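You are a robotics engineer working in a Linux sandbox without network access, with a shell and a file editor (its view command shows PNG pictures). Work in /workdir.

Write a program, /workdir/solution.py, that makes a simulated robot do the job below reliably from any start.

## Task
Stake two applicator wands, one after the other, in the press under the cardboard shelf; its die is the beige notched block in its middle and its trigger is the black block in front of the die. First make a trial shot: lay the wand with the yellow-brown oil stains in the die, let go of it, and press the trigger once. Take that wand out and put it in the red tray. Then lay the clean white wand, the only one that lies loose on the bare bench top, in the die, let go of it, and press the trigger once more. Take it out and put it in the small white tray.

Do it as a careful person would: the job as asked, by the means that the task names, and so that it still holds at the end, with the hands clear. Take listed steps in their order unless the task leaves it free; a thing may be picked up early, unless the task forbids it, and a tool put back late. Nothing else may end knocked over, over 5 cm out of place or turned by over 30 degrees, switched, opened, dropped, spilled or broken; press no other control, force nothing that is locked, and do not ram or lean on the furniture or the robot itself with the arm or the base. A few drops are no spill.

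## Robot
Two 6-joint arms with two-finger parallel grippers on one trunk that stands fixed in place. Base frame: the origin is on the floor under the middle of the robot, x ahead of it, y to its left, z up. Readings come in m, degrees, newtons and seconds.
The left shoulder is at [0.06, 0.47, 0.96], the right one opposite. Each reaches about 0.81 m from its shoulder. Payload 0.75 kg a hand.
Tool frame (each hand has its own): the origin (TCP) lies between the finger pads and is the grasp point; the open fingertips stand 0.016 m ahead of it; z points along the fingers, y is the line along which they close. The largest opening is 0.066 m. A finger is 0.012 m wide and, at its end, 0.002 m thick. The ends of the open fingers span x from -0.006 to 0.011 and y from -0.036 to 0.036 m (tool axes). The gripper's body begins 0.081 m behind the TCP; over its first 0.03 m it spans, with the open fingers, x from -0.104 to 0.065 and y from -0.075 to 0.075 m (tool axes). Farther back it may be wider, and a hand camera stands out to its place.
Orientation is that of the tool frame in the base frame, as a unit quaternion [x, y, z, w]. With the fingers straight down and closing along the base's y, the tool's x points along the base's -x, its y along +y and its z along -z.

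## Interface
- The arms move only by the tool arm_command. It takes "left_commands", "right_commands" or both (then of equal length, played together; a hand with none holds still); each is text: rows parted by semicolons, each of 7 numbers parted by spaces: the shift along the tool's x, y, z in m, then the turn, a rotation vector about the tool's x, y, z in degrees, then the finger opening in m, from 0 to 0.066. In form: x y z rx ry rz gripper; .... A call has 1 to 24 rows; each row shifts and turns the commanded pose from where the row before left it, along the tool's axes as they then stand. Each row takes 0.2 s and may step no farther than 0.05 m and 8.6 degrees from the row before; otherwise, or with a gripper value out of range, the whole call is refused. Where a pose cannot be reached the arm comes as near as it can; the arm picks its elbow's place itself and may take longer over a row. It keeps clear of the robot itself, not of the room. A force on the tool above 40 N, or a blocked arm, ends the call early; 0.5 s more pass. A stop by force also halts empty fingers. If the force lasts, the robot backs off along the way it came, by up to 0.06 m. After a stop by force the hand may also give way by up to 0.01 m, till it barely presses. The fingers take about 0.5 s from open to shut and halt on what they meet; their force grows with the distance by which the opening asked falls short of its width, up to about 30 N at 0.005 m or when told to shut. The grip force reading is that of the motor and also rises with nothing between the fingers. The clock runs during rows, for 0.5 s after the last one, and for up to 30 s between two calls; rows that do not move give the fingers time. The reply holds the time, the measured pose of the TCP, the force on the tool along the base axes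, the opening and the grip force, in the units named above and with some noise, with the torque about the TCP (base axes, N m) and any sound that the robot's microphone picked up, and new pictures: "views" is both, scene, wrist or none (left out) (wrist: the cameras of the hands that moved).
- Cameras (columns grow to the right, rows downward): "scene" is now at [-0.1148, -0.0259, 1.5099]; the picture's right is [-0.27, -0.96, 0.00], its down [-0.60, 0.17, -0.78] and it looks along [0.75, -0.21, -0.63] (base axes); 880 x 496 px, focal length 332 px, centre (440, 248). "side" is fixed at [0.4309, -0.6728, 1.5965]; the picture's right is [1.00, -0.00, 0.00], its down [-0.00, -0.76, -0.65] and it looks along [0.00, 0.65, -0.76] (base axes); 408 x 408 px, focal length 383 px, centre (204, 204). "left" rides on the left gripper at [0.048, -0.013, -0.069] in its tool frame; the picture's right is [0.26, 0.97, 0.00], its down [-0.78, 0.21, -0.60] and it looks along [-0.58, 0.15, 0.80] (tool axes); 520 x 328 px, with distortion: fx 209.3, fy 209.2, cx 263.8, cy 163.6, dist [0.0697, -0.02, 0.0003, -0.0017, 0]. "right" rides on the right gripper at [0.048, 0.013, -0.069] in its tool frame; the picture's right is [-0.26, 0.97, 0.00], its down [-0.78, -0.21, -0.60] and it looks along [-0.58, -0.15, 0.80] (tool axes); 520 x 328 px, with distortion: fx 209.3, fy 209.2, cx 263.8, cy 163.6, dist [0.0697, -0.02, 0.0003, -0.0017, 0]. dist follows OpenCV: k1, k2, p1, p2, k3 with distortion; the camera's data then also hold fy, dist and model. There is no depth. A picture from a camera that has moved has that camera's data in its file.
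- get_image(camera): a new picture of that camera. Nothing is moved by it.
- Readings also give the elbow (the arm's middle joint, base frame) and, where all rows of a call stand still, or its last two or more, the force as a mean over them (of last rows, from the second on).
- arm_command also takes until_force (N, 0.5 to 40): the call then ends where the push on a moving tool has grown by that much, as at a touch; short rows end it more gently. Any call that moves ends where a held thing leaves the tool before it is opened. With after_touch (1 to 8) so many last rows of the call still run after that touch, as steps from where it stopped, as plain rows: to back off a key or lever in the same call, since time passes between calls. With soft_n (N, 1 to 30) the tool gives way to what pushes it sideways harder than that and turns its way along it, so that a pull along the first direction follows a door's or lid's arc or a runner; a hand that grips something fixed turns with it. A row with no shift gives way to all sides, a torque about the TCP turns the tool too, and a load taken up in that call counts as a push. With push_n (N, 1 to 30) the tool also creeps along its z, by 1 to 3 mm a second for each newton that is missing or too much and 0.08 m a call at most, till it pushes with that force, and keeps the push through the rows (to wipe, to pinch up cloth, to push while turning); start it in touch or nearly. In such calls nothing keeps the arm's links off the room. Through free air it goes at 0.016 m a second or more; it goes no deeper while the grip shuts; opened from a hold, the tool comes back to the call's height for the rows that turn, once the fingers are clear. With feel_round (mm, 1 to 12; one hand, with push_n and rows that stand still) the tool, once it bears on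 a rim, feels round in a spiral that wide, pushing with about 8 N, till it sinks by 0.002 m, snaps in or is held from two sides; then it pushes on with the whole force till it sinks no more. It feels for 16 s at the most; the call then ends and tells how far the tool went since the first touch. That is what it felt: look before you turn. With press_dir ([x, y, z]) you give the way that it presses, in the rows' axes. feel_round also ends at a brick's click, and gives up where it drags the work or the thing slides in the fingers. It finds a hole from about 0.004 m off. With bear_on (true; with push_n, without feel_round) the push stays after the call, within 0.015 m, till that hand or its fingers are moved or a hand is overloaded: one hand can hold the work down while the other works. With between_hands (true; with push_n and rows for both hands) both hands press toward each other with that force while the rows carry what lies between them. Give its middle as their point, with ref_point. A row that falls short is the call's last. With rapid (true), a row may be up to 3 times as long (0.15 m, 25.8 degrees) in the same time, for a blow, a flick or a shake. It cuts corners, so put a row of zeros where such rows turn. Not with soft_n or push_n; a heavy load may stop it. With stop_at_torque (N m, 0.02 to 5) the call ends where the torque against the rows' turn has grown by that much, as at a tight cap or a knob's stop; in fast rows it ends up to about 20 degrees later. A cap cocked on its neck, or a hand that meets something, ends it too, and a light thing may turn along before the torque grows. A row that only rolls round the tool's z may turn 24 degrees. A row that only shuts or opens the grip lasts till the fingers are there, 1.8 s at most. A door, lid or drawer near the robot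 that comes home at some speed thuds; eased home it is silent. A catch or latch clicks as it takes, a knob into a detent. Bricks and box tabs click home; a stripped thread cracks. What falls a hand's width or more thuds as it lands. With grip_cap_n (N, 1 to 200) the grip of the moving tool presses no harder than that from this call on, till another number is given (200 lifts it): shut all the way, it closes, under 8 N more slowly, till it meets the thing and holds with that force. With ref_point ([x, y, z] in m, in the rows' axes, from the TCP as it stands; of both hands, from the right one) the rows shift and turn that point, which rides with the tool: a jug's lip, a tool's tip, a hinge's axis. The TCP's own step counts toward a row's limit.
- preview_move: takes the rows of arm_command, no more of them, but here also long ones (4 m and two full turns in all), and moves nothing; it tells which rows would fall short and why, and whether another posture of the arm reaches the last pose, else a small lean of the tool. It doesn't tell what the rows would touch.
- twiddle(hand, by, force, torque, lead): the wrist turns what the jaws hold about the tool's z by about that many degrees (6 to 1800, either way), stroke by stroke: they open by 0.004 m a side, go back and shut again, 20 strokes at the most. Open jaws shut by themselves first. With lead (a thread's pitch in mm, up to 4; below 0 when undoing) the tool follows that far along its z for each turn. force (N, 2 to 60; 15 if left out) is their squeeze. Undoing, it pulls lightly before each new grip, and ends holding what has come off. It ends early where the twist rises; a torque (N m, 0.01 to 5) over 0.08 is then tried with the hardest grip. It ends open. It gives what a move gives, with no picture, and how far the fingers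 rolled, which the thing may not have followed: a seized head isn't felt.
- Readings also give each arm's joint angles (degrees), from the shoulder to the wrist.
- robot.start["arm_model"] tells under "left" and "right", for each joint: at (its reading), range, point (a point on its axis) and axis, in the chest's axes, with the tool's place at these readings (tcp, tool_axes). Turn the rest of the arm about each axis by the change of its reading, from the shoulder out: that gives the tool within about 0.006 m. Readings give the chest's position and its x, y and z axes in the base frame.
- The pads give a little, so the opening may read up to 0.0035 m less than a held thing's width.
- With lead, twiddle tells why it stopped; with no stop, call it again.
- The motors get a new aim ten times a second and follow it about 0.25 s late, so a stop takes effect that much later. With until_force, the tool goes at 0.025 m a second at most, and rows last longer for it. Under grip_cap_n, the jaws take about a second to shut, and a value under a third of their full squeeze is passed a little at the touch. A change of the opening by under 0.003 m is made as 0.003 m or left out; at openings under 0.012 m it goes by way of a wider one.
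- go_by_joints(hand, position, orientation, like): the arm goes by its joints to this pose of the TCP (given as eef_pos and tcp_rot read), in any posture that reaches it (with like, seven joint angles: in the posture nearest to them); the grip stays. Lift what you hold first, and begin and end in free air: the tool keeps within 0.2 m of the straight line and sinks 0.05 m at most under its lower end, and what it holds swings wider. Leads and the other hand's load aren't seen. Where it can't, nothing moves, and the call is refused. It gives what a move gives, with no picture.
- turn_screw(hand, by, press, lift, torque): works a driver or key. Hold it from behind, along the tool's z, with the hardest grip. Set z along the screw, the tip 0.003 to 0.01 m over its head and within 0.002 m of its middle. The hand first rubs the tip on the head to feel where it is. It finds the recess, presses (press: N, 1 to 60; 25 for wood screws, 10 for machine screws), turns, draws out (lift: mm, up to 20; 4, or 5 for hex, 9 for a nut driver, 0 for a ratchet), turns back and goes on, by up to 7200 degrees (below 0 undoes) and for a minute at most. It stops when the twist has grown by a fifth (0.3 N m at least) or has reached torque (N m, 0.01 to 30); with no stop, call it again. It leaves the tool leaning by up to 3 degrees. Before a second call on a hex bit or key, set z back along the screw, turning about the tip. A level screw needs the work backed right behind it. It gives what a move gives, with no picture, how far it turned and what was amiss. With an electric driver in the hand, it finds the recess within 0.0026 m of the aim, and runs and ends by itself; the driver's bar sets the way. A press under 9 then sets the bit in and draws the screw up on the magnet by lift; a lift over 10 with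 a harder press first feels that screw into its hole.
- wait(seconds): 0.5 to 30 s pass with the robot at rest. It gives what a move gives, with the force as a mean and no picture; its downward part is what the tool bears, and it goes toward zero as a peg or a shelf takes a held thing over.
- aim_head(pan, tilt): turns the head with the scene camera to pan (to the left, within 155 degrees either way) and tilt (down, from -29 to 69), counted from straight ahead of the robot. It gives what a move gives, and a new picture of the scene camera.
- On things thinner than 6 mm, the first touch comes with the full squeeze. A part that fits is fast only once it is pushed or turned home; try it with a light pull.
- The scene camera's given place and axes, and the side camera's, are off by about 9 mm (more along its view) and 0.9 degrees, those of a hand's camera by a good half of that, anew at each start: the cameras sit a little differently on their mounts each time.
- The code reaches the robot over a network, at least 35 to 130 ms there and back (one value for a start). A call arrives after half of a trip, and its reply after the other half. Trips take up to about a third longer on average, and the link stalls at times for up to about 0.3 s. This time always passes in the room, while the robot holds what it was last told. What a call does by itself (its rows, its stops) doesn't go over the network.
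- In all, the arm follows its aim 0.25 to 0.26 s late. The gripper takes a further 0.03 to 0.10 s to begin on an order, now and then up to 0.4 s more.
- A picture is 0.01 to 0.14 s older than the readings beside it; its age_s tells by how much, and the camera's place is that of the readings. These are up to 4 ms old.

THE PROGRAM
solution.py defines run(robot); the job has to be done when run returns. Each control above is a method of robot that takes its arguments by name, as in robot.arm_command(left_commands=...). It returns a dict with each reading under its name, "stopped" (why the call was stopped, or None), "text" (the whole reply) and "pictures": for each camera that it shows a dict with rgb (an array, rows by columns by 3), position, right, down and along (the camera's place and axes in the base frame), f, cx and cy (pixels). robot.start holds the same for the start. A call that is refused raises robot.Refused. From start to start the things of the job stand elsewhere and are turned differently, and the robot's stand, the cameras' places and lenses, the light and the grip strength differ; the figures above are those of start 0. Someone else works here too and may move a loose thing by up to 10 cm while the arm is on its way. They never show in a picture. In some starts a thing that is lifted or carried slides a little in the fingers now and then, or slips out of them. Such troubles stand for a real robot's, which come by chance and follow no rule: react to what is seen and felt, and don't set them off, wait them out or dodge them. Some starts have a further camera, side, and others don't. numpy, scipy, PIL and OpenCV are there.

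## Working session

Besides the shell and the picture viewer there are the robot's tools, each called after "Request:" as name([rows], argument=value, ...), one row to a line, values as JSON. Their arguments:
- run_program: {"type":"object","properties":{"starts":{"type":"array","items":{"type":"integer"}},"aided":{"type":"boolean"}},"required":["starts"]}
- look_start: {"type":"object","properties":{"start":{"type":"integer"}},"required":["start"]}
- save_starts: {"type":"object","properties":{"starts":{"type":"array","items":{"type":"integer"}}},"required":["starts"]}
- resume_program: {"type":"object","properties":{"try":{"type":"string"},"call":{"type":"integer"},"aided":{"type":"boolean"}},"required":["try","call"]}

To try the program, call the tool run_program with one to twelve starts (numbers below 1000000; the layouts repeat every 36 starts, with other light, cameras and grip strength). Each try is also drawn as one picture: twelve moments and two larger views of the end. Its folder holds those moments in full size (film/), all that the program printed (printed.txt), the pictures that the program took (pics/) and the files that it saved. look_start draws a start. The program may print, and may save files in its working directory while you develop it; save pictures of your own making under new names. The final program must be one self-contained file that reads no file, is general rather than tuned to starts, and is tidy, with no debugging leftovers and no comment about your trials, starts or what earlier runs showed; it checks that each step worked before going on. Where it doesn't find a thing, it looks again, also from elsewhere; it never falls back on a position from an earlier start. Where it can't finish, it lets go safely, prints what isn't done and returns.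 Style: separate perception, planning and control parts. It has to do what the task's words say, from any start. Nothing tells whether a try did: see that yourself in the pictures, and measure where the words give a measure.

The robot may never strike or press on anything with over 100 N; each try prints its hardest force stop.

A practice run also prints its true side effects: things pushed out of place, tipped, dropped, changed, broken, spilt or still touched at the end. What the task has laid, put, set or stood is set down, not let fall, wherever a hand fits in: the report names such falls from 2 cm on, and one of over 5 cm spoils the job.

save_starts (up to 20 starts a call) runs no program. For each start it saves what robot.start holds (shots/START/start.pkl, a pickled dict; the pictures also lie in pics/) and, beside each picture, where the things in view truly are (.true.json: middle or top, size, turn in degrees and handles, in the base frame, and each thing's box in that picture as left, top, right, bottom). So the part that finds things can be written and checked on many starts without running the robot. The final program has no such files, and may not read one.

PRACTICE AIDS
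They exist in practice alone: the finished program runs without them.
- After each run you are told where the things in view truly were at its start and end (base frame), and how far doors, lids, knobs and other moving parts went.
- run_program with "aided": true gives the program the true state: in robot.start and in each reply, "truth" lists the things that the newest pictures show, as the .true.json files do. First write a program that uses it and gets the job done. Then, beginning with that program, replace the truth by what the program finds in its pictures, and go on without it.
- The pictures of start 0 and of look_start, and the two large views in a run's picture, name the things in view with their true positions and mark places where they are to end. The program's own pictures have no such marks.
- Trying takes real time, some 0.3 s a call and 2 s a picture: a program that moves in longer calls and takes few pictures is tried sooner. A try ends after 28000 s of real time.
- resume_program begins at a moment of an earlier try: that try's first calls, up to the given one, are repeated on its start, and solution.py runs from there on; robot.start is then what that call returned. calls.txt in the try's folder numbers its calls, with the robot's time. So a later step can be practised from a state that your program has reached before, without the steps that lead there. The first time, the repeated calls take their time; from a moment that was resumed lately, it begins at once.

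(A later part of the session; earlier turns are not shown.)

```bash
cd /workdir; cat src/1_geometry.py src/3_planning.py src/4_control.py
```

```text
"""Stake two applicator wands in the press and sort them into their trays.

The parts, in order: geometry, perception, planning, control, the job.

Lengths are in metres and angles in radians unless said otherwise; poses are 4 x 4 matrices.
The station frame is fixed to the press: its origin lies on the bench top under the middle of
a laid wand's body, x runs along the die's notch towards the shelf, y to the left and z up.
A wand's frame sits in the middle of its cap, with x towards the tip.
"""
import contextlib
import functools
import itertools
from collections import namedtuple

import cv2
import numpy as np
from numpy.linalg import inv, norm
from scipy.spatial.transform import Rotation

# ======================================================================================
# Geometry
# ======================================================================================
MM = 0.001
DEG = np.pi / 180
SHOULDER = {"left": np.array([0.06, 0.47, 0.96]), "right": np.array([0.06, -0.47, 0.96])}
UPPER_ARM, FOREARM, HAND = 0.3059, 0.3, 0.1997
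WIDE_OPEN = 0.066


def frame(rotation=np.eye(3), position=(0, 0, 0)):
    pose = np.eye(4)
    pose[:3, :3], pose[:3, 3] = rotation, position
    return pose


def shift(x=0.0, y=0.0, z=0.0):
    return frame(position=(x, y, z))


def rot_x(angle):
    c, s = np.cos(angle), np.sin(angle)
    return np.array([[1, 0, 0], [0, c, -s], [0, s, c]])


def rot_y(angle):
    c, s = np.cos(angle), np.sin(angle)
    return np.array([[c, 0, s], [0, 1, 0], [-s, 0, c]])


def rot_z(angle):
    c, s = np.cos(angle), np.sin(angle)
    return np.array([[c, -s, 0], [s, c, 0], [0, 0, 1]])


def nudge(step):
    """The pose of a shift (three numbers) and a rotation vector (three more)."""
    return frame(cv2.Rodrigues(np.array(step[3:], float))[0], step[:3])


def step_of(pose):
    return np.r_[pose[:3, 3], Rotation.from_matrix(pose[:3, :3]).as_rotvec()]


def transform(pose, points):
    return np.asarray(points) @ pose[:3, :3].T + pose[:3, 3]


def heading(pose):
    return np.arctan2(pose[1, 0], pose[0, 0])


def dip_of(pose):
    return -np.arcsin(pose[2, 0])


def level(pose):
    return frame(rot_z(heading(pose)), pose[:3, 3])


def attitude(yaw, pitch=0.0, roll=0.0):
    """Fingers down with the camera towards yaw, then pointing forward by pitch, left by roll."""
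    return rot_z(yaw) @ rot_x(roll) @ rot_y(-pitch) @ np.diag([1.0, -1.0, -1.0])


def forward(side, joints):
    """The tool's pose in the base frame for azimuth, shoulder, elbow, roll, bend and spin."""
    upper = rot_z(joints[0]) @ rot_y(joints[1])
    fore = upper @ rot_y(joints[2])
    tool = fore @ rot_z(joints[3]) @ rot_y(joints[4]) @ rot_z(joints[5])
    return frame(tool, SHOULDER[side] + UPPER_ARM * upper[:, 2] + FOREARM * fore[:, 2]
                 + HAND * tool[:, 2])


def inverse(side, pose):
    """The joint angles for a pose in the base frame; the elbow is straight if it is too far."""
    wrist = pose[:3, 3] - HAND * pose[:3, 2] - SHOULDER[side]
    reach = norm(wrist)
    cosine = (reach ** 2 - UPPER_ARM ** 2 - FOREARM ** 2) / (2 * UPPER_ARM * FOREARM)
    elbow = np.arccos(np.clip(cosine, -1, 1))
    azimuth = np.arctan2(wrist[1], wrist[0])
    shoulder = np.arccos(wrist[2] / reach) - np.arctan2(
        FOREARM * np.sin(elbow), UPPER_ARM + FOREARM * np.cos(elbow))
    hand = (rot_z(azimuth) @ rot_y(shoulder + elbow)).T @ pose[:3, :3]
    return np.array([azimuth, shoulder, elbow, np.arctan2(hand[1, 2], hand[0, 2]),
                     np.arccos(np.clip(hand[2, 2], -1, 1)), np.arctan2(hand[2, 1], -hand[2, 0])])


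def read_pose(reply, side):
    return frame(Rotation.from_quat(reply[side + "_tcp_rot"]).as_matrix(), reply[side + "_eef_pos"])


# The shapes of the things. Boxes are given as x from, x to, y from, y to, z from, z to.
DIE = MM * np.array([
    [16.8, 34.9, 4.0, 24.5, 10.4, 51.0],
    [16.8, 34.9, -12.7, -4.0, 10.4, 51.0],
    [16.8, 34.9, -29.0, -17.2, 10.4, 51.0],
    [16.8, 34.9, -54.5, -34.6, 10.4, 51.0],
    [16.8, 34.9, -54.5, 24.5, 10.4, 44.1]])
TRIGGER = MM * np.array([-23.1, 1.5, -35.9, 12.0, 10.4, 37.0])
BACK_STOP = MM * np.array([51.3, 57.1, -37.6, 5.7, 11.2, 66.0])
BRACKETS = MM * np.array([[4.5, 51.5, 62.4, 85.7, 12.1, 78.3], [4.5, 51.5, -115.9, -91.8, 12.1, 78.3]])
BASE_PLATE = MM * np.array([-37, 130, -172, 143, 0, 10.7])
WORKPLACE = np.vstack([DIE, TRIGGER, BACK_STOP, BRACKETS, BASE_PLATE, MM * np.array([
    [-65, 900, -1200, 1200, -60, 0],                                  # bench top
    [-27, 60, 62, 211, 0, 26], [-27, 60, -237, -92, 0, 26],           # feet and bolts
    [4, 72, 87, 211, 0, 70], [4, 72, -237, -115, 0, 70],              # cylinders
    [35, 75, 90, 141, 0, 125], [35, 75, -169, -120, 0, 125],          # air fittings
    [-20, 52, 203, 213, 0, 65], [-20, 52, -239, -229, 0, 65],         # guards
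    [-20, 4, 120, 211, 0, 43], [-20, 4, -237, -150, 0, 43],
    [70, 432, -270, 340, 121, 150], [105, 432, -265, 315, 146, 260],  # loose shelf and its load
    [72, 432, -237, 204, 0, 125], [72, 432, 204, 296, 0, 65],         # under the shelf
    [225, 300, -355, -265, 0, 70],                                    # air valve
    [-18, 18, 402, 438, 0, 27], [60, 210, 450, 550, 0, 42],           # odds and ends
    [-30, 125, 550, 700, 0, 190]])])                                  # fan

CAP_RADIUS, CAP_HALF = 9 * MM, 10.5 * MM
STEM_PROFILE = MM * np.array([[10.5, 2.5], [43.5, 2.35], [51.5, 2.25], [59.5, 1.85], [64.8, 1.1]])  # x, radius
WAND_TIP = 65.5 * MM
WAND_LEAN = 6.3 * DEG  # a loose wand lies either level or leaning this much on its tip
TRAY_FLOOR = 3 * MM

FINGER_END = 15.7 * MM                  # tool z of the fingers' ends
FINGER_SPAN = (-1.2 * MM, 8.5 * MM)     # tool x of the ends' lower and upper corner
FINGER_FLARE = (-0.36, 0.2)             # how those two edges run out in x, per length
FINGER_GAPE, FINGER_SWELL = 0.1, 0.44   # how the inner and the outer face run out in y
FINGER_THICKNESS = 2 * MM


def floor_under(points):
    """The height of the bench or of what stands on it under each point; -1 beyond the bench."""
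    boxes = WORKPLACE[WORKPLACE[:, 4] < 0.1]
    places = points[..., None, :2]
    over = ((places > boxes[:, 0:4:2]) & (places < boxes[:, 1:4:2])).all(-1)
    return np.where(over, boxes[:, 5], -1).max(-1)


# ======================================================================================
# Planning: grips, stances and routes that the arm reaches with room to spare
# ======================================================================================
HAND_BODY = MM * np.array([[-20, 24, -75, 75, -103, -79], [24, 42, -46, 46, -102, -79],
                           [42, 66, -26, 26, -101, -77], [-125, -20, -27, 27, -140, -96],
                           [-40, 30, -33, 33, -230, -103]])
JOINT_RANGE = DEG * np.array([[-170, -85, 17, -170, 12, -171], [170, 78, 150, 170, 122, 171]])
EASY_ELBOW = 36 * DEG  # a straighter arm moves jerkily and misreads forces

# In the die the stem lies in the notch, the tip at the back stop and the cap on the trigger.
LAID = shift(BACK_STOP[0] - WAND_TIP, 0, TRIGGER[5] + CAP_RADIUS)
BUTTON = np.array([-11 * MM, -24 * MM, TRIGGER[5]])  # where the trigger is free beside the cap
GRIP_DEPTH = 4.5 * MM                                # of the fingertips below the cap's axis
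GRIP_GAP = 26 * MM                                   # the fingers' opening round a cap
SET_GAP = 2.5 * MM                                   # under a wand when it is let go
# A light touch fires the trigger, so the wand is let go with its stem in the notch and its cap raised.
LAYING_GAP, LAYING_DIP = 6 * MM, 5 * DEG
HOVER = 45 * MM
UP = np.array([0.0, 0.0, 1.0])


def skin(box, spacing=15 * MM):
    """Points on the faces of a box."""
    ranges = box.reshape(3, 2)
    points = np.array(list(itertools.product(*(np.linspace(a, b, 2 + int((b - a) / spacing))
                                               for a, b in ranges))))
    return points[(points[..., None] == ranges).any((1, 2))]


HAND_SKIN = np.vstack([skin(box) for box in HAND_BODY])
WAND_SKIN = np.vstack(WAND.hulls())


@functools.lru_cache(maxsize=None)
def hand_points(opening):
    """Points on the hand, each with a margin that grows with its distance from the fingertips."""
    backs = MM * np.array([0, 3, 6, 10, 15, 20, 27, 35, 45, 55, 65, 80])
    fingers = np.vstack(FingerShape(opening).hulls(backs))
    fingers[:, 1] = fingers[:, 1].clip(-opening / 2 - 26 * MM, opening / 2 + 26 * MM)
    points = np.vstack([fingers, HAND_SKIN])
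    return points, 0.08 * norm(points[:, [0, 2]] - (0, FINGER_END), axis=1)


def distances(points, pose, boxes, most=40 * MM):
    """How far each point is from the nearest box (below zero inside one)."""
    local = transform(inv(pose), points)
    boxes = boxes[((boxes[:, 0::2] < local.max(0) + most) & (boxes[:, 1::2] > local.min(0) - most)).all(1)]
    outside = np.maximum(boxes[:, 0::2] - local[:, None], local[:, None] - boxes[:, 1::2])
    return (norm(outside.clip(0), axis=2) + outside.max(2).clip(max=0)).min(1, initial=most)


def tray_boxes(tray):
    (x, y), (u, v) = tray.half, tray.half - 5 * MM
    return np.array([[u, x, -y, y, 0, tray.level], [-x, -u, -y, y, 0, tray.level],
                     [-x, x, v, y, 0, tray.level], [-x, x, -y, -v, 0, tray.level],
                     [-x, x, -y, y, 0, TRAY_FLOOR]])


def spare_in(tray, place, wand):
    """How far a wand is within a tray's rim."""
    return (tray.half - np.abs(transform(inv(place) @ wand, WAND_SKIN)[:, :2])).min()


def in_die(wand, behind=12 * MM):
    """Whether a wand lies in the notch, at most that far behind the back stop."""
    return (LAID[0, 3] - wand[0, 3] < behind and abs(transform(wand, (40 * MM, 0, 0))[1]) < 2.5 * MM
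            and abs(heading(wand)) < 7 * DEG and abs(dip_of(wand)) < 3 * DEG)


def hold_of(pitch, reverse=False):
    """A wand's pose in the tool when its cap is taken with the fingers leaning by pitch."""
    turn = attitude(0, pitch)
    spot = np.array([6 * MM * np.sin(pitch), 0, np.ptp(FINGER_SPAN) / 2 * abs(np.sin(pitch)) - GRIP_DEPTH])
    return inv(frame(rot_z(np.pi * reverse)) @ frame(turn, spot - turn @ (np.mean(FINGER_SPAN), 0, FINGER_END)))


def resting(spot, dip, height):
    """A wand's pose at a spot with its tip dipped and its lowest point at this height."""
    wand = level(spot) @ frame(rot_y(dip))
    return shift(z=height - transform(wand, WAND_SKIN)[:, 2].min()) @ wand


def lying(wand, dip):
    """The pose of a wand at this spot and dip when its cap rests on what is under it."""
    wand = level(wand) @ frame(rot_y(dip))
    return shift(z=floor_under(wand[:3, 3]) - transform(wand, WAND.hulls()[0])[:, 2].min()) @ wand


def way_out(tool):
    """The shift, for each unit of height, that draws open fingers straight off a cap."""
    way = UP - tool[:3, 1] * tool[2, 1]
    return way / way[2]


def way_back(tool):
    """The shift, for each unit of height, that draws the hand back along its fingers."""
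    return tool[:3, 2] / tool[2, 2]


def backed(tool, height, way=UP):
    return shift(*way * height) @ tool


def off_trigger(tool, gap):
    """The pose raised, by a little at most, to give open fingers this gap over the trigger."""
    room = distances(transform(tool, hand_points(GRIP_GAP)[0]), np.eye(4), TRIGGER[None]).min()
    return backed(tool, np.clip(gap - room, 0, 4 * MM))


def within_range(joints, grace=0.0):
    return bool(((joints > JOINT_RANGE[0] - grace) & (joints < JOINT_RANGE[1] + grace)).all())


class Planner:
    """Plans for one arm. All poses are in the station frame."""

    def __init__(self, estimator):
        self.estimator = estimator
        self.outward = 1 if estimator.side == "left" else -1
        self.obstacles = {"workplace": (np.eye(4), WORKPLACE)}

    def reaches(self, tool):
        return within_range(self.estimator.joints(tool))

    def room(self, points, margins=0.0):
        return min((distances(points, *obstacle) - margins).min() for obstacle in self.obstacles.values())

    def hand_room(self, tool, opening=GRIP_GAP):
        points, margins = hand_points(round(opening, 3))
        return self.room(transform(tool, points), margins)

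    def room_to_work(self, tool, least, ways):
        """The room for coming to this pose and leaving it by these ways; -1 unless over the least."""
        stages = [(tool, GRIP_GAP), (backed(tool, HOVER, ways[-1]), WIDE_OPEN),
                  (backed(tool, HOVER / 2, ways[0]), GRIP_GAP), (backed(tool, HOVER, ways[0]), GRIP_GAP)]
        room, first = 1.0, self.estimator.joints(tool)
        for pose, opening in stages:
            joints = self.estimator.joints(pose)
            if not within_range(joints) or np.abs(joints - first).max() > 60 * DEG:
                return -1.0
            room = min(room, self.hand_room(pose, opening))
            if room <= least:
                return -1.0
        return room

    def easiest(self, tools):
        """The first of these poses that leaves the elbow well bent, else the best of them."""
        options = []
        for tool in tools:
            options.append((self.estimator.joints(tool)[2], tool))
            if options[-1][0] > EASY_ELBOW:
                break
        return max(options, key=lambda option: option[0], default=(0, None))[1]

    def stance(self, wand, hold, least_room=0.0, most_roll=30):
        """The tool's pose with little roll round a wand at which it can come down and rise again."""
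        tools = (wand @ frame(rot_x(roll * DEG)) @ inv(hold)
                 for roll in sorted(range(-most_roll, most_roll + 1, 2), key=abs))
        return self.easiest(tool for tool in tools if self.room_to_work(tool, least_room, (UP, way_out(tool))) > -1)

    def die_pitches(self):
        """The leans of the fingers with which this arm reaches the die best."""
        costs = {}
        for pitch in DEG * np.array([35, 30, 40, 25, 20]):
            tool = self.stance(LAID, hold_of(pitch), -8 * MM)
            if tool is not None:
                costs[pitch] = max(abs(tool[2, 1]), 0.1) + max(EASY_ELBOW - self.estimator.joints(tool)[2], 0)
        return [pitch for pitch, cost in costs.items() if cost < min(costs.values()) + 0.07]

    def laying_holds(self, wand):
        """The holds with which a loose wand can be both taken and laid in the die."""
        return self.holds_for(wand, np.add(self.die_pitches(), LAYING_DIP))

    def laying_stance(self, hold):
        """The tool's pose for letting a wand go in the die."""
        tool = self.stance(resting(LAID, LAYING_DIP, TRIGGER[5] + LAYING_GAP), hold, -6 * MM)
        return None if tool is None else off_trigger(tool, 6.5 * MM)

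    def taking_hold(self):
        return hold_of(self.die_pitches()[0])

    def trigger_stance(self):
        """The tool's pose with its shut fingers touching the trigger beside the cap."""
        corner = shift(-FINGER_SPAN[0], 0, -FINGER_END)
        return self.easiest(frame(attitude(0, 30 * DEG, -self.outward * roll * DEG), BUTTON) @ corner
                            for roll in range(4, 31, 2))

    def holds_for(self, wand, pitches, reverses=(False,), least_room=0.0, most_roll=12):
        """Those of the holds with which a loose wand can be taken."""
        holds = [hold_of(pitch, reverse) for pitch in pitches for reverse in reverses]
        return [hold for hold in holds if self.stance(wand, hold, least_room, most_roll) is not None]

    def all_holds(self, wand):
        """All holds for a loose wand; those with little room only if there are no others."""
        pitches = DEG * np.array([10, 20, 0, -10, 30, 40, -20, 50, -30, -40])
        return (self.holds_for(wand, pitches, (False, True))
                or self.holds_for(wand, pitches, (False, True), -4 * MM, 30))

    def set_down(self, wand, holds):
        """One of the holds and a pose for letting a wand go where it can be taken anew for the die."""
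        die_hold = hold_of(self.die_pitches()[0] + LAYING_DIP)
        for spot in self.bench_spots(wand):
            if self.stance(spot, die_hold, 3 * MM, 0) is not None:
                for dip, hold in itertools.product((0, -10, -20), holds):
                    pose = resting(spot, dip * DEG, SET_GAP)
                    if self.stance(pose, hold, 3 * MM, 8) is not None:
                        return hold, pose
        return None

    def bench_spots(self, wand):
        """Poses for a wand on the free bench beside the press, the handiest first."""
        spots = [frame(rot_z(turn * DEG), (x, self.outward * y, CAP_RADIUS)) for turn in range(-75, 76, 15)
                 for x in (-0.025, -0.015, -0.005, 0.01, 0.025) for y in np.arange(0.27, 0.45, 0.015)]
        spots = [spot for spot in spots if self.room(transform(shift(z=0.018) @ spot, WAND_SKIN)) > 17 * MM]

        def cost(spot):
            after_rolling = spot[0, 3] - 0.04 * abs(spot[1, 0])
            return norm(spot[:2, 3] - wand[:2, 3]) + 0.03 * abs(heading(spot)) + 4 * max(-0.025 - after_rolling, 0)

        return sorted(spots, key=cost)

    def tray_stance(self, tray, place, hold):
        """The tool's pose for laying a held wand down in a tray: low, level, central and with room."""
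        options = []
        for dip, turn, ahead, aside in itertools.product(
                (0, 10, 20, -10, -20), range(0, 360, 10), (-46, -40, -32, -24, -12), (0, -8, 8, -16, 16, -24, 24)):
            spot = place @ frame(rot_z(turn * DEG)) @ shift(ahead * MM, aside * MM)
            wand = resting(spot, dip * DEG, TRAY_FLOOR + SET_GAP)
            spare = spare_in(tray, place, wand)
            if spare > 5 * MM:
                cost = (max(0.4 * dip, -2 * dip) + 3 * abs(heading(wand))
                        + np.interp(spare / MM, (5, 8, 20), (40, 12, 0)))
                options += [(cost + 0.2 * abs(roll) + lift ** 2 / 9, wand, roll, lift)
                            for roll in range(-32, 33, 8) for lift in ((0, 9, 15) if dip <= 0 else (0,))]
        best_cost, best = 120, None
        for cost, wand, roll, lift in sorted(options, key=lambda option: option[0]):
            if cost > best_cost:
                break
            tool = backed(wand @ frame(rot_x(roll * DEG)) @ inv(hold), lift * MM)
            cost += 10 * (self.outward * self.estimator.joints(tool)[5] < 0)  # the wrist must unwind
            least = max(5 - (best_cost - cost) / 3, -1)
            room = self.room_to_work(tool, least * MM, (way_back(tool),)) if least < 5 and tool[2, 2] < -0.5 else -1
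            if room > -1:
                best_cost, best = cost + 3 * max(5 - room / MM, 0), tool
        return best

    def side_stands(self, wand, tool):
        """Two poses that are rolled from this one to either side round a wand."""
        def rolled(angles):
            return [wand @ frame(rot_x(angle * DEG)) @ inv(wand) @ tool for angle in angles]

        spin, least = self.estimator.joints(tool)[5], min(self.hand_room(tool, WIDE_OPEN), 6 * MM)
        return [next((stand for stand in rolled(sign * np.array([16, 12, 8, 4]))
                      if self.reaches(stand) and abs(self.estimator.joints(stand)[5] - spin) < np.pi
                      and self.hand_room(stand, WIDE_OPEN) >= least), tool) for sign in (1, -1)]

    def segment(self, start, goal, stride=0.025):
        """Poses on a straight line if the joints allow it, else on the arc that they make together."""
        first, last = self.estimator.joints(start), self.estimator.joints(goal)
        count = int(max(norm(goal[:3, 3] - start[:3, 3]) / stride, np.abs(last - first).max() / (8 * DEG))) + 1
        arc = [self.estimator.tool(joints) for joints in np.linspace(first, last, count + 1)[1:]]
        line = [frame(pose[:3, :3], point)
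                for pose, point in zip(arc, np.linspace(start[:3, 3], goal[:3, 3], count + 1)[1:])]
        joints = np.array([first] + [self.estimator.joints(pose) for pose in line])
        smooth = np.abs(np.diff(joints, axis=0)).max() < 25 * DEG and within_range(joints[1:-1], 3 * DEG)
        return line if smooth else arc

    def route(self, start, goal, opening, hold=None):
        """A way through free air: straight if that has room, else over raised and drawn back poses."""
        def room(tool):
            wand_room = 1.0 if hold is None else self.room(transform(tool @ hold, WAND_SKIN))
            return min(self.hand_room(tool, opening), wand_room)

        def shortfall(tool):
            wanted = min(12 * MM, *(gap + 0.2 * norm(tool[:3, 3] - end[:3, 3]) - 4 * MM for gap, end in ends))
            return (wanted - room(tool)) / max(wanted, 6 * MM)

        def raised(tool, height, limit=1.0):
            return frame(tool[:3, :3], (min(tool[0, 3], limit), tool[1, 3], max(tool[2, 3], height)))

        ends = [(room(start), start), (room(goal), goal)]
        best = (1.0, None)
        heights, limits = (0.0, 0.095, 0.11, 0.14, 0.18, 0.24), (1.0, -0.02, -0.035, -0.05)
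        for height, limit in [*itertools.product(heights, limits), *itertools.product(heights, (-0.09,))]:
            corners = [start, raised(start, height), raised(start, height, limit),
                       raised(goal, height, limit), raised(goal, height), goal]
            path = [pose for leg in zip(corners, corners[1:]) if not np.allclose(*leg)
                    for pose in self.segment(*leg)] or [goal]
            if within_range(np.array([self.estimator.joints(pose) for pose in path]), 4 * DEG):
                best = min(best, (max(map(shortfall, path)), path), key=lambda option: option[0])
                if best[0] <= 0:
                    break
        return best[1]


# ======================================================================================
# Control
# ======================================================================================
SHOULDER_JOINT, ELBOW = 1, 2
BRACE = 0.25 * DEG  # taken off the shoulder's lead, this keeps the arm from sagging
GRIP_FORCE = 12


def slack(joints):
    """How far each joint's command must lead for it to move forth, and for it to move back."""
    lifting = -2.95 + 0.0145 * joints[ELBOW] / DEG  # a straighter arm weighs more on the shoulder
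    return DEG * np.array([[0.1, 0.4, 0.15, 0.15, 0.15, 0.15], [-0.1, lifting, -0.35, -0.15, -0.15, -0.15]])


class Arm:
    """Moves one arm through joint readings, leading each joint by what its friction takes."""

    def __init__(self, robot, side):
        self.robot, self.side = robot, side
        self.reply = robot.start
        self.command = read_pose(self.reply, side)
        self.opening = WIDE_OPEN
        self.clicks = 0  # heard, and not yet accounted for

    @property
    def joints(self):
        return inverse(self.side, read_pose(self.reply, self.side))

    @property
    def gap(self):
        return self.reply[self.side + "_opening"]

    def play(self, aims, **options):
        """Command these poses in turn. Tells whether the arm ran through without a stop."""
        rows = []
        for aim in aims:
            whole = step_of(inv(self.command) @ aim)
            for left in range(1 + int(max(norm(whole[:3]) / 0.045, norm(whole[3:]) / (8.2 * DEG))), 0, -1):
                step = step_of(inv(self.command) @ aim) / left
                self.command = self.command @ nudge(step)
                rows.append(" ".join(f"{value:.6f}" for value in (*step[:3], *step[3:] / DEG, self.opening)))
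        for first in range(0, len(rows), 24):
            self.reply = self.robot.arm_command(**{self.side + "_commands": "; ".join(rows[first:first + 24])},
                                                **options)
            self.clicks += any(line.startswith("heard") and "click" in line
                               for line in self.reply["text"].splitlines())
            if self.reply["stopped"] or "out of reach" in self.reply["text"]:
                self.command = read_pose(self.reply, self.side)
                return False
        return True

    def follow(self, path):
        """Go through these joint readings."""
        here = self.joints
        lead = inverse(self.side, self.command) - here
        aims = []
        for joints in path:
            forth, back = joints > here + 0.1 * DEG, joints < here - 0.1 * DEG
            lead = np.select([forth, back], slack(joints), lead)
            aims.append(forward(self.side, joints + lead))
            here = np.where(forth | back, joints, here)
        return self.play(aims + aims[-1:])

    def creep(self, due, goal, braced=False):
        """A short step between two joint readings that also makes up for the arm's miss of the first.

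        No joint is given a new lead, so none overshoots. The elbow, which would need long moves
        for small misses, leaves its share of the miss to the other joints. If the step is braced,
        the shoulder stays where it is.
        """
        miss = due - self.joints
        there = inv(forward(self.side, due))
        effects = np.array([step_of(there @ forward(self.side, due + step)) / 1e-5
                            for step in np.eye(6) * 1e-5]).T * np.repeat([1.0, 0.03], 3)[:, None]
        shares = np.linalg.lstsq(np.delete(effects, ELBOW, 1), effects[:, ELBOW], rcond=None)[0]
        step = goal - due + miss + np.insert(shares, ELBOW, -1) * miss[ELBOW]
        if braced:
            step[SHOULDER_JOINT] = -BRACE
        start = inverse(self.side, self.command)
        aims = [forward(self.side, start + step * share) for share in (0.5, 1, 1)]
        return self.play(aims)

    def lift_off(self, height):
        """Raise the hand by the shoulder alone. With its slack taken up, the hand cannot dip as it sets off."""
        joints, command = self.joints, inverse(self.side, self.command)
        goal = forward(self.side, joints)[2, 3] + height
        command[SHOULDER_JOINT] = min(command[SHOULDER_JOINT], (joints + slack(joints)[1])[SHOULDER_JOINT])
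        for _ in range(10):
            self.play([forward(self.side, command)] * 3)
            if read_pose(self.reply, self.side)[2, 3] > goal:
                break
            command[SHOULDER_JOINT] -= 0.3 * DEG

    def set_fingers(self, opening):
        self.opening = opening
        return self.play([self.command] * 4, grip_cap_n=GRIP_FORCE)

    def picture(self, takes):
        """The exposure varies and glare hides white things, so this is the least glaring of some takes."""
        views = []
        while len(views) < takes and all(view.glare.mean() > 0.03 for view in views):
            self.play([self.command], views="wrist")
            views.append(View(self.reply, self.side))
        return min(views, key=lambda view: view.glare.mean())
```

```bash
cd /workdir; cat src/2_perception.py
```

```text
# ======================================================================================
# Perception: outlines of known shapes are fitted to the edges in the hand cameras' pictures
# ======================================================================================
def along(start, end, spacing):
    """Points on a straight edge, without its ends, each with the edge's direction."""
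    start, run = np.array(start), np.subtract(end, start)
    count = max(2, int(norm(run) / spacing))
    share = (np.arange(count) + 1) / (count + 1)
    return np.c_[start + np.outer(share, run), np.tile(run / norm(run), (count, 1))]


class Shape:
    """A thing's edges as an eye sees them, and how they show in a picture."""
    contrast = 10.0  # the slope of a clear edge
    tolerance = 0.8  # how many pixels an edge may be off
    signed = False   # whether each edge has its brighter side on its right
    level = 0.0      # the height of the plane in which the shape is searched for


class BlockShape(Shape):
    """A body made of boxes."""

    def __init__(self, boxes):
        self.low, self.high = boxes[:, 0::2], boxes[:, 1::2]
        self.level = np.median(self.high[:, 2])
        edges = []
        for box, axis in itertools.product(boxes.reshape(-1, 3, 2), range(3)):
            across = [a for a in range(3) if a != axis]
            sides = list(itertools.product((0, 1), repeat=2))
            probes = np.zeros((4, 3))
            probes[:, across] = (np.array(sides) - 0.5) * 0.2 * MM
            for side in sides:
                ends = box.T.copy()
                ends[:, across] = box[across, side]
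                edge = along(*ends, np.ptp(box, axis=1).min() / 15 + MM)
                near = edge[:, None, None, :3] + probes[:, None]
                filled = ((near > self.low) & (near < self.high)).all(3).any(2).sum(1)
                edges.append(edge[filled % 2 == 1])
        self.all_edges = np.vstack(edges)

    def edges(self, eye):
        points = self.all_edges[:, None, :3]
        cuts = np.array([self.low + 2e-5 - points, self.high - 2e-5 - points]) / (eye - points)
        enter, leave = cuts.min(0).max(2), cuts.max(0).min(2)
        return self.all_edges[~((enter < leave) & (leave > 0)).any(1)]


class WandShape(Shape):
    """A cup-like cap with a thin stem and a pointed tip. The outline has the wand on its left."""
    contrast = 4.5

    def edges(self, eye):
        facing, distance = np.arctan2(eye[2], eye[1]), np.hypot(eye[1], eye[2])

        def surface(x, radius, turn):
            return x, radius * np.cos(facing + turn), radius * np.sin(facing + turn)

        def outline(profile):
            lines = []
            for sign, piece in itertools.product((1, -1), zip(profile, profile[1:])):
                ends = [surface(x, r, sign * np.arccos(min(r / distance, 1))) for x, r in piece]
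                lines.append(along(*ends[::sign], 1.5 * MM))
            return np.vstack(lines)

        edges = [outline([(-CAP_HALF + MM, CAP_RADIUS), (CAP_HALF, CAP_RADIUS)])]
        for x in (-CAP_HALF, CAP_HALF):
            whole = eye[0] / x > 1
            turns = np.arange(-175, 180, 10) * DEG if whole else np.arange(-65, 70, 10) * DEG
            rim = np.array([surface(x, CAP_RADIUS, t) + surface(0, -np.sign(x), t + np.pi / 2) for t in turns])
            edges.append(rim[np.abs(turns) < 155 * DEG] if x > 0 else rim)
        stem = outline(STEM_PROFILE)
        edges.append(stem[stem[:, 0] > CAP_HALF + max(CAP_HALF - eye[0], 0) * CAP_RADIUS / distance])
        edges.append(np.tile(surface(WAND_TIP, 0, 0) + surface(0, 1, np.pi / 2), (3, 1)))
        return np.vstack(edges)

    @staticmethod
    def hulls():
        """Clouds of points round the cap and round the stem."""
        ring = np.array([(0, np.cos(t), np.sin(t)) for t in np.arange(0, 360, 30) * DEG])
        cap = [ring * CAP_RADIUS + (x, 0, 0) for x in (-CAP_HALF, 0, CAP_HALF)]
        stem = [ring[::3] * np.interp(x, *STEM_PROFILE.T) + (x, 0, 0)
                for x in np.linspace(CAP_HALF, WAND_TIP, 12)]
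        return [np.vstack(cap), np.vstack(stem)]


class TrayShape(Shape):
    """An open tray, known by its rim: by the outer edge, or by both edges if the rim is bright."""
    contrast = 5.0
    tolerance = 1.3

    def __init__(self, name, length, width, height, bright):
        self.name, self.half, self.level, self.signed = name, np.array([length, width]) / 2, height, bright
        sides = []
        for inset, sense in [(0.1 * MM, -1), (3 * MM, 1)][:1 + bright]:
            corners = [np.r_[(self.half - inset) * corner, height]
                       for corner in ((1, 1), (-1, 1), (-1, -1), (1, -1))[::sense]]
            sides += [along(corners[k - 1], corners[k], 4 * MM)[2:-2] for k in range(4)]
        self.rim = np.vstack(sides)

    def edges(self, eye):
        return self.rim


class FingerShape(Shape):
    """The two fingers at some opening, in the tool frame."""
    contrast = 8.0
    level = FINGER_END

    def __init__(self, opening):
        self.opening = opening

    def corner(self, upper, outer, back):
        """A corner of the cross section of the finger on the +y side, that far from its end."""
        y = FINGER_THICKNESS + FINGER_SWELL * back if outer else FINGER_GAPE * back
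        return np.array([FINGER_SPAN[upper] + FINGER_FLARE[upper] * back, self.opening / 2 + y,
                         FINGER_END - back])

    def edges(self, eye):
        one = np.vstack([along(self.corner(1, 1, 0), self.corner(1, 1, 28 * MM), MM),
                         along(self.corner(1, 0, 0), self.corner(0, 0, 0), MM / 2),
                         along(self.corner(0, 0, 0), self.corner(0, 0, 35 * MM), MM)])
        return np.vstack([one, one * (1, -1, 1, 1, -1, 1)])

    def hulls(self, backs=(0, 20 * MM, 40 * MM, 60 * MM)):
        one = np.array([self.corner(*k) for k in itertools.product((0, 1), (0, 1), backs)])
        return [one, one * (1, -1, 1)]


BRIGHT_AND_YELLOW = np.array([[0.4, 2.4], [0.4, 1.2], [0.4, -3.6]])
PRESS = BlockShape(np.vstack([DIE, TRIGGER, BACK_STOP, BRACKETS]))
WAND = WandShape()
RED_TRAY = TrayShape("red tray", 0.150, 0.110, 0.035, bright=False)
WHITE_TRAY = TrayShape("white tray", 0.125, 0.080, 0.020, bright=True)


def in_sight(shape, eye):
    """A shape's edge points as an eye sees them, thinned out where they look crowded."""
    edges = shape.edges(eye)
    rays = edges[:, :3] - eye
    spread = norm(np.cross(rays, edges[:, 3:]), axis=1) / norm(rays, axis=1)
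    return edges[np.diff(np.floor(np.cumsum(np.minimum(spread * 1.2, 1))), prepend=0) > 0]


def flatten(shape, rotation, eye, cell):
    """Some edge points of a turned shape, with the cells and normals (as complex numbers)
    at which the eye sees them against the shape's level plane."""
    edges = in_sight(shape, eye @ rotation)
    edges = edges[::1 + len(edges) // 130]
    flat = []
    for points in (edges[:, :3], edges[:, :3] + 1e-4 * edges[:, 3:]):
        rays = points @ rotation.T - eye
        flat.append((eye + rays * ((shape.level - eye[2]) / rays[:, 2:]))[:, :2] / cell)
    normals = np.exp(1j * np.angle((flat[1] - flat[0]) @ (1j, -1)))
    return edges, flat[0].clip(-250, 250).round().astype(int), np.complex64(normals)


def edge_match(edges, slopes):
    """How well the picture's slopes (by edge point, place and colour) lie across an outline."""
    return (slopes.real ** 2 - slopes.imag ** 2).mean(0).sum(1)


def wand_match(edges, slopes):
    """How well both a cap and a stem stand out on all sides: at all, and alike as brighter, yellower or darker."""
    askew = np.abs(slopes.imag)
    alike = np.concatenate([slopes.real - askew, -slopes.real[..., :1] - askew[..., :1]], 2)
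    contrasts = np.concatenate([alike, (np.abs(slopes.real) - askew).max(2, keepdims=True)], 2)

    def stands_out(*parts):
        means = np.array([contrasts[part].sum(0) / max(part.sum(), 1) for part in parts])
        worst = (0.75 * means.min(0) + 0.25 * means.mean(0)).clip(0)
        return (worst[:, :-1].max(1) + worst[:, -1]) / 2

    x, lengthwise, side = edges[:, 0], np.abs(edges[:, 3]) > 0.5, edges[:, 3] > 0
    cap, stem = lengthwise & (x < CAP_HALF), lengthwise & (x > CAP_HALF) & (x < 50 * MM)
    rear = ~lengthwise & (x < 0) & (edges[:, 2] > 0)
    return np.sqrt(stands_out(cap & side, cap & ~side, rear) * stands_out(stem & side, stem & ~side))


def spread(extent, step):
    """Values from -extent to extent, about a step apart."""
    count = round(extent / step)
    return np.linspace(-extent, extent, 2 * count + 1) if count else np.zeros(1)


def gradients(image, blur):
    smooth = cv2.GaussianBlur(image.astype(np.float32), (0, 0), blur)
    return cv2.Sobel(smooth, -1, 1, 0) / 8, cv2.Sobel(smooth, -1, 0, 1) / 8


def sample(image, pixels):
    pixels = pixels.astype(np.float32)
    return cv2.remap(image, pixels[..., 0], pixels[..., 1], cv2.INTER_CUBIC,
                     borderMode=cv2.BORDER_REPLICATE)


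class View:
    """A hand camera's picture with the readings that go with it. Poses here are the camera's."""

    def __init__(self, reply, side):
        data = reply["pictures"][side]
        self.rgb = np.asarray(data["rgb"])
        self.focal = np.array([data["f"], data.get("fy", data["f"])])
        self.centre = np.array([data["cx"], data["cy"]])
        self.lens = data.get("dist", np.zeros(5))
        self.joints = inverse(side, read_pose(reply, side))
        self.fingers = FingerShape(reply[side + "_opening"])
        self.slopes = gradients(self.rgb @ BRIGHT_AND_YELLOW, 1.0)
        self.glare = cv2.erode(np.float32(self.rgb.mean(2) > 250), np.ones((3, 3)))
        self.hidden = np.zeros(self.rgb.shape[:2], np.uint8)

    def project(self, points):
        x, y = np.moveaxis(points[..., :2] / np.maximum(points[..., 2:], MM), -1, 0).clip(-4, 4)
        k1, k2, p1, p2 = self.lens[:4]
        r2 = np.minimum(x * x + y * y, 3)
        gain = 1 + r2 * (k1 + r2 * k2)
        return np.stack([x * gain + 2 * p1 * x * y + p2 * (r2 + 2 * x * x),
                         y * gain + 2 * p2 * x * y + p1 * (r2 + 2 * y * y)], -1) * self.focal + self.centre

    def cover(self, shape, pose):
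        """Leave out what this shape hides."""
        for hull in shape.hulls():
            outline = cv2.convexHull(self.project(transform(pose, hull)).round().astype(np.int32))
            cv2.fillConvexPoly(self.hidden, outline, 1)
            cv2.polylines(self.hidden, [outline], True, 1, 5)

    def shows(self, points, unhidden=True):
        pixels = self.project(points).round().astype(int)
        inside = ((pixels > 2) & (pixels < np.subtract(self.rgb.shape[1::-1], 3))).all(-1)
        return inside & ~(unhidden & self.hidden[pixels[..., 1] * inside, pixels[..., 0] * inside].astype(bool))

    def colours(self, points):
        return sample(self.rgb, self.project(points)[None])[0].astype(float)

    def outline(self, shape, pose):
        """A shape's edge points that are in sight, their pixels, and the normals there."""
        edges = in_sight(shape, inv(pose)[:3, 3])
        edges = edges[self.shows(transform(pose, edges[:, :3]))]
        pixels = self.project(transform(pose, edges[:, :3]))
        runs = self.project(transform(pose, edges[:, :3] + 1e-4 * edges[:, 3:])) - pixels
        return edges[:, :3], pixels, runs[:, ::-1] * (-1, 1) / (norm(runs, axis=1)[:, None] + 1e-12)

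    def share(self, shape, pose):
        """How much of a shape's outline is in the picture and not hidden."""
        return self.shows(transform(pose, in_sight(shape, inv(pose)[:3, 3])[:, :3])).mean()

    def snap(self, shape, pixels, normals, radius):
        """The picture's nearest clear edge along each normal, and how clear it is (0 to 1)."""
        if not len(pixels):
            return pixels, np.zeros(0)
        steps = np.arange(-radius - 0.25, radius + 0.3, 0.25)
        lines = pixels[:, None] + normals[:, None] * steps[:, None]
        du, dv = (sample(slope, lines) for slope in self.slopes)
        nu, nv = normals.T[:, :, None, None]
        across, askew = du * nu + dv * nv, du * nv - dv * nu
        if shape.signed:
            across, askew = across[..., :1].clip(0), askew[..., :1]
        across, askew = norm(across, axis=2), norm(askew, axis=2)
        peak = (across[:, 1:-1] >= across[:, 2:]) & (across[:, 1:-1] > across[:, :-2])
        strength = np.pad(np.where(peak, (across - askew)[:, 1:-1], 0), ((0, 0), (1, 1)))
        best = np.argmax(np.minimum(strength, 2 * shape.contrast) * np.exp(-(steps / radius) ** 2), 1)
        rows = np.arange(len(pixels))
        return lines[rows, best], np.clip((strength[rows, best] - 1) / (shape.contrast - 1), 0, 1)

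    def search(self, shape, pose, span, turns=(0.0,), lifts=(0.0,), count=1, match=edge_match,
               allowed=None):
        """The scores and poses of the best matches among shifts in the shape's plane, turns, lifts."""
        tiles = np.ceil(np.divide(span, 0.25 * norm(pose[:3, 3]))).astype(int)
        half = np.divide(span, tiles)
        found = []
        for i, j, lift in itertools.product(*(range(1 - n, n, 2) for n in tiles), lifts):
            found += self._search_tile(shape, pose, np.r_[half * (i, j), lift], half, turns, match, allowed)
        chosen = []
        for score, place in sorted(found, key=lambda item: -item[0]):
            if len(chosen) < count and all(norm(place[:2, 3] - other[:2, 3]) > 10 * MM
                                           or place[:3, 0] @ other[:3, 0] < 0.8 for _, other in chosen):
                chosen.append((score, place))
        return [(score, pose @ place) for score, place in chosen]

    def _search_tile(self, shape, pose, middle, half, turns, match, allowed):
        """Slide the outline over a part of the picture that is redrawn as from above."""
        eye = inv(pose)[:3, 3] - middle
        if transform(pose, middle)[2] < 0.4 * norm(eye):
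            return []
        cell = norm(eye) / self.focal[0]
        outlines = [flatten(shape, rot_z(turn), eye, cell) for turn in turns]
        rim = max(np.abs(cells).max() for _, cells, _ in outlines) + 1
        xs, ys = (np.arange(-n, n + 1) * cell for n in (half / cell + rim + 1).astype(int))
        plane = np.stack(np.broadcast_arrays(xs, ys[:, None], shape.level), -1) + middle
        places = plane[rim:-rim:2, rim:-rim:2] - (0, 0, shape.level)
        usable = self.shows(transform(pose, places), False) & (allowed is None or allowed(places))
        if not usable.any():
            return []
        points = transform(pose, plane)
        dx, dy = gradients(sample(self.rgb, self.project(points)) @ BRIGHT_AND_YELLOW, 1.3)
        gain = self.shows(points)[..., None] / np.sqrt(dx * dx + dy * dy + 10)
        field = np.complex64((dx + 1j * dy) * gain)
        rows, columns = 2 * np.array(np.nonzero(usable)) + rim
        found = []
        for turn, (edge_points, cells, normals) in zip(turns, outlines):
            slopes = field[rows + cells[:, 1:], columns + cells[:, :1]] * normals.conj()[:, None, None]
            scores = match(edge_points, slopes)
            found.append((scores.max(), frame(rot_z(turn), places[usable][scores.argmax()])))
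        return found


Fit = namedtuple("Fit", "quality state covariance anchors")
OFFSETS, SWAY, MOUNT, STATION, LYING, HELD = (slice(k, k + 6) for k in range(0, 36, 6))
SWAY_SPREAD = 0.25 * DEG
GLARE_CREDIT = 0.45  # an edge that is lost in glare speaks neither for a fit nor against it


def best_of(fits):
    return max(fits, key=lambda fit: fit.quality, default=Fit(0.0, None, None, None))


class Estimator:
    """A Kalman filter for one arm and what its camera sees.

    Its state holds the errors of the joint readings (a lasting part, and a sway that changes
    with the posture) and small corrections to four anchor poses: the camera's mount on the
    tool, the station in the base frame, a thing that lies in the station, and a held wand.
    """

    def __init__(self, side, start):
        self.side = side
        self.state, self.covariance = np.zeros(36), np.eye(36)
        self.covariance[OFFSETS, OFFSETS] = np.diag(np.array([1.2, 1.2, 1.2, 2.5, 2.5, 3.5]) * DEG) ** 2
        self.covariance[SWAY, SWAY] = np.eye(6) * SWAY_SPREAD ** 2
        self.anchors = {block.start: np.eye(4) for block in (MOUNT, STATION, LYING, HELD)}
        self.last_joints = inverse(side, read_pose(start, side))
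        data = start["pictures"][side]
        axes = Rotation.from_matrix(np.array([data["right"], data["down"], data["along"]]).T)
        self.set(MOUNT, inv(read_pose(start, side)) @ frame(axes.as_matrix(), data["position"]),
                 (5, 5, 5, 0.4, 0.4, 0.4))

    def set(self, block, pose, spread):
        """Begin anew for one pose; the spread is in millimetres and degrees, in its own axes."""
        self.anchors = {**self.anchors, block.start: pose}
        self.state, self.covariance = self.state.copy(), self.covariance.copy()
        self.state[block] = self.covariance[block] = self.covariance[:, block] = 0
        self.covariance[block, block] = np.diag(np.multiply(spread, [MM] * 3 + [DEG] * 3)) ** 2

    def pose(self, block, state=None):
        return self.anchors[block.start] @ nudge((self.state if state is None else state)[block])

    def tool(self, joints, state=None):
        """Where the tool truly is in the station at these joint readings."""
        state = self.state if state is None else state
        return inv(self.pose(STATION, state)) @ forward(self.side, joints + state[OFFSETS] + state[SWAY])

    def joints(self, tool):
        """The joint readings that put the tool at this pose in the station."""
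        return inverse(self.side, self.pose(STATION) @ tool) - self.state[OFFSETS] - self.state[SWAY]

    def seen(self, view, block, state=None):
        """The pose in the camera of the fingers (MOUNT), the press (STATION) or a thing."""
        camera = self.pose(MOUNT, state)
        if block in (STATION, LYING):
            camera = self.tool(view.joints, state) @ camera
        return inv(camera) @ self.pose(block, state) if block in (LYING, HELD) else inv(camera)

    def advance(self, view):
        """Let the sway fade with the way that the arm has come since the last picture."""
        keep = np.exp(-0.005 - norm(view.joints - self.last_joints) / (40 * DEG))
        fade = np.ones(36)
        fade[SWAY] = keep
        self.state, self.covariance = self.state * fade, self.covariance * np.outer(fade, fade)
        self.covariance[SWAY, SWAY] += np.eye(6) * (1 - keep ** 2) * SWAY_SPREAD ** 2
        self.last_joints = view.joints

    def fit(self, view, shape, block, guess=None):
        """Fit a shape's outline, from a guess of its pose in the camera. Nothing is kept yet."""
        state, prior = self.state.copy(), inv(self.covariance)
        free = np.eye(36)[block.start if block in (MOUNT, HELD) else 0:block.stop]
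        for radius in ([] if guess is None else [0, 0]) + [5, 3, 2, 1.5, 1.5]:
            pose = self.seen(view, block, state) if radius else guess
            points, pixels, normals = view.outline(shape, pose)
            if len(points) < 20:
                return Fit(0.0, self.state, self.covariance, self.anchors)
            clear, blind = np.ones(len(points)), sample(view.glare, pixels[None])[0] > 0.5
            if radius:
                pixels, clear = view.snap(shape, pixels, normals, radius)

            def misses(trial):
                found = view.project(transform(self.seen(view, block, trial), points))
                return ((found - pixels) * normals).sum(1)

            miss = misses(state)
            slopes = np.array([misses(state + step) - miss for step in free * 1e-6]).T @ free / 1e-6
            for _ in range(3):
                weight = clear / (1 + (miss / max(0.5, radius / 4)) ** 2) if radius else clear
                information = prior + slopes.T * weight @ slopes
                step = -np.linalg.solve(information, slopes.T @ (weight * miss) + prior @ (state - self.state))
                state, miss = state + step, miss + slopes @ step
        quality = np.mean(np.maximum(clear * (np.abs(miss) < shape.tolerance), GLARE_CREDIT * blind))
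        return Fit(quality, state, inv(information), self.anchors)

    def snapshot(self):
        return Fit(0.0, self.state, self.covariance, self.anchors)

    def keep(self, fit):
        _, self.state, self.covariance, self.anchors = fit


class Observer:
    """Finds and follows the things of the job in one hand's pictures. Poses are the station's."""

    def __init__(self, estimator):
        self.estimator = estimator

    def match(self, view, shape, block, span, turn=0.0, lift=0.0):
        """The best fit of a shape near where it is expected."""
        estimator = self.estimator
        found = view.search(shape, estimator.seen(view, block), (span, span), spread(turn, 3 * DEG),
                            spread(lift, 4 * MM), 2, wand_match if shape is WAND else edge_match)
        guesses = [pose for _, pose in found]
        fit = best_of(estimator.fit(view, shape, block, guess) for guess in [None] + guesses)
        if shape is WAND and turn and fit.quality < 0.75:  # the stem's two edges are easily taken for each other
            fit = best_of([fit] + [estimator.fit(view, shape, block, guess @ frame(rot_z(swerve * DEG)))
                                   for guess in guesses for swerve in (-5, -2.5, 2.5, 5)])
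        return fit

    def accept(self, fit, least):
        if fit.quality > least:
            self.estimator.keep(fit)
        return fit.quality > least

    def take_in(self, view, holding):
        """Learn from a new picture where the fingers and a held wand are, and mask them."""
        estimator = self.estimator
        estimator.advance(view)
        if view.fingers.opening > WIDE_OPEN - 3 * MM:
            self.accept(self.match(view, view.fingers, MOUNT, 16 * MM, lift=16 * MM), 0.6)
        view.cover(view.fingers, estimator.seen(view, MOUNT))
        if holding:
            hold = estimator.pose(HELD)
            estimator.set(HELD, hold, (6, 0.5, 3, 0.1, 10, 2))
            slid = self.match(view, WAND, HELD, 12 * MM)
            estimator.set(HELD, hold, (3, 0.3, 0.2, 0.1, 0.2, 1))
            firm = self.match(view, WAND, HELD, 6 * MM)
            if not self.accept(slid, max(firm.quality + 0.2, 0.6)):
                self.accept(firm, 0.4)
            view.cover(WAND, estimator.seen(view, HELD))

    def find_press(self, view, expected):
        """Search a wide area for the press. Tells whether the station has been found."""
        estimator = self.estimator
        estimator.set(STATION, expected, (100, 100, 5, 0.1, 0.1, 1))
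        rough = view.search(PRESS, estimator.seen(view, STATION), (0.09, 0.13), spread(6 * DEG, 3 * DEG),
                            spread(0.02, 0.01), 6)
        fine = [view.search(PRESS, pose, (0.012, 0.012), spread(4 * DEG, 2 * DEG), spread(0.015, 0.005))
                for _, pose in rough]
        return self.accept(best_of(estimator.fit(view, PRESS, STATION, found[0][1]) for found in fine if found), 0.45)

    def follow_press(self, view, span, wand=None):
        """Fit the press anew, leaving out a wand that may lie in it."""
        hidden = view.hidden.copy()
        if wand is not None:
            view.cover(WAND, self.estimator.seen(view, STATION) @ wand)
        found = self.accept(self.match(view, PRESS, STATION, span, lift=span / 2), 0.4)
        view.hidden = hidden
        return found

    def find_tray(self, view, tray, middle):
        """The pose of a tray that stands on the bench round this point, or None."""
        def on_bench(places):
            return np.all([floor_under(places + middle + (x, y, 0)) == 0
                           for x, y in itertools.product((-0.025, 0.025), repeat=2)], 0)

        camera, before = self.estimator.seen(view, STATION), self.estimator.snapshot()
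        options = []
        for score, pose in view.search(tray, camera @ shift(*middle), (0.19, 0.19), spread(88 * DEG, 4 * DEG),
                                       count=4, allowed=on_bench):
            options.append((score * self.match_tray(view, tray, inv(camera) @ pose).quality, pose))
            self.estimator.keep(before)
        merit, pose = max(options, key=lambda option: option[0], default=(0, None))
        found = merit > 0.55 and view.share(tray, pose) > 0.7
        return self.follow_tray(view, tray, inv(camera) @ pose) if found else None

    def match_tray(self, view, tray, place):
        self.estimator.set(LYING, place, (10, 10, 2, 0.5, 0.5, 5))
        return self.match(view, tray, LYING, 10 * MM, 3 * DEG)

    def follow_tray(self, view, tray, place):
        if not self.accept(self.match_tray(view, tray, place), 0.5):
            return None
        place = level(self.estimator.pose(LYING))
        return shift(z=-place[2, 3]) @ place

    def find_wand(self, view, middle, stained):
        """The pose of a stained or a clean wand that lies on the bench or the press, or None."""
        camera = self.estimator.seen(view, STATION)
        for floor in (0.0, BASE_PLATE[5], TRIGGER[5]):
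            found = view.search(WAND, camera @ shift(*middle, floor + CAP_RADIUS), (0.11, 0.13),
                                np.arange(0, 360, 6) * DEG, count=4, match=wand_match,
                                allowed=lambda places: floor_under(places[..., :2] + middle) == floor)
            for score, pose in found:
                before = self.estimator.snapshot()
                wand = self.follow_wand(view, 6 * MM, 6 * DEG, inv(camera) @ pose, 0.68) if score > 0.3 else None
                if wand is not None and self.looks_like(view, stained):
                    return wand
                self.estimator.keep(before)
        return None

    def follow_wand(self, view, span, turn=0.0, near=None, least=0.5):
        """The pose of the wand that was last seen, or of one that is roughly near a pose, or None."""
        if near is not None:
            self.estimator.set(LYING, near, (10, 10, 3, 0.1, 7, 10))
        found = self.accept(self.match(view, WAND, LYING, span, turn), least)
        return self.estimator.pose(LYING) if found else None

    def sight_wand(self, view, near):
        """A wand's rough pose and the normal of the plane through it and the camera, or None."""
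        estimator, before = self.estimator, self.estimator.snapshot()
        camera = inv(estimator.seen(view, STATION))
        found = self.follow_wand(view, 25 * MM, 18 * DEG, near, 0.6)
        wand = camera @ estimator.seen(view, LYING)
        estimator.keep(before)
        return None if found is None else (found, np.cross(wand[:3, 3] - camera[:3, 3], wand[:3, 0]))

    def looks_like(self, view, stained):
        """Whether the wand last fitted may be the stained one, or the clean one, by its colour."""
        def yellowness(spots, percentile):
            colours = view.colours(transform(self.estimator.seen(view, LYING), MM * np.array(spots))) + 5
            return np.percentile(np.log(colours[:, 0] / colours[:, 2]), percentile)

        body = [(x, y, 8) for x in range(-8, 9, 2) for y in (-5, -2, 2, 5)] + [(x, 0, 2) for x in range(14, 40)]
        ground = [(x, y, -9) for x in range(15, 60, 3) for y in (-14, -9, 9, 14)]
        tint = yellowness(body, 75) - yellowness(ground, 35)
        return tint > 0.07 if stained else tint < 0.11
```

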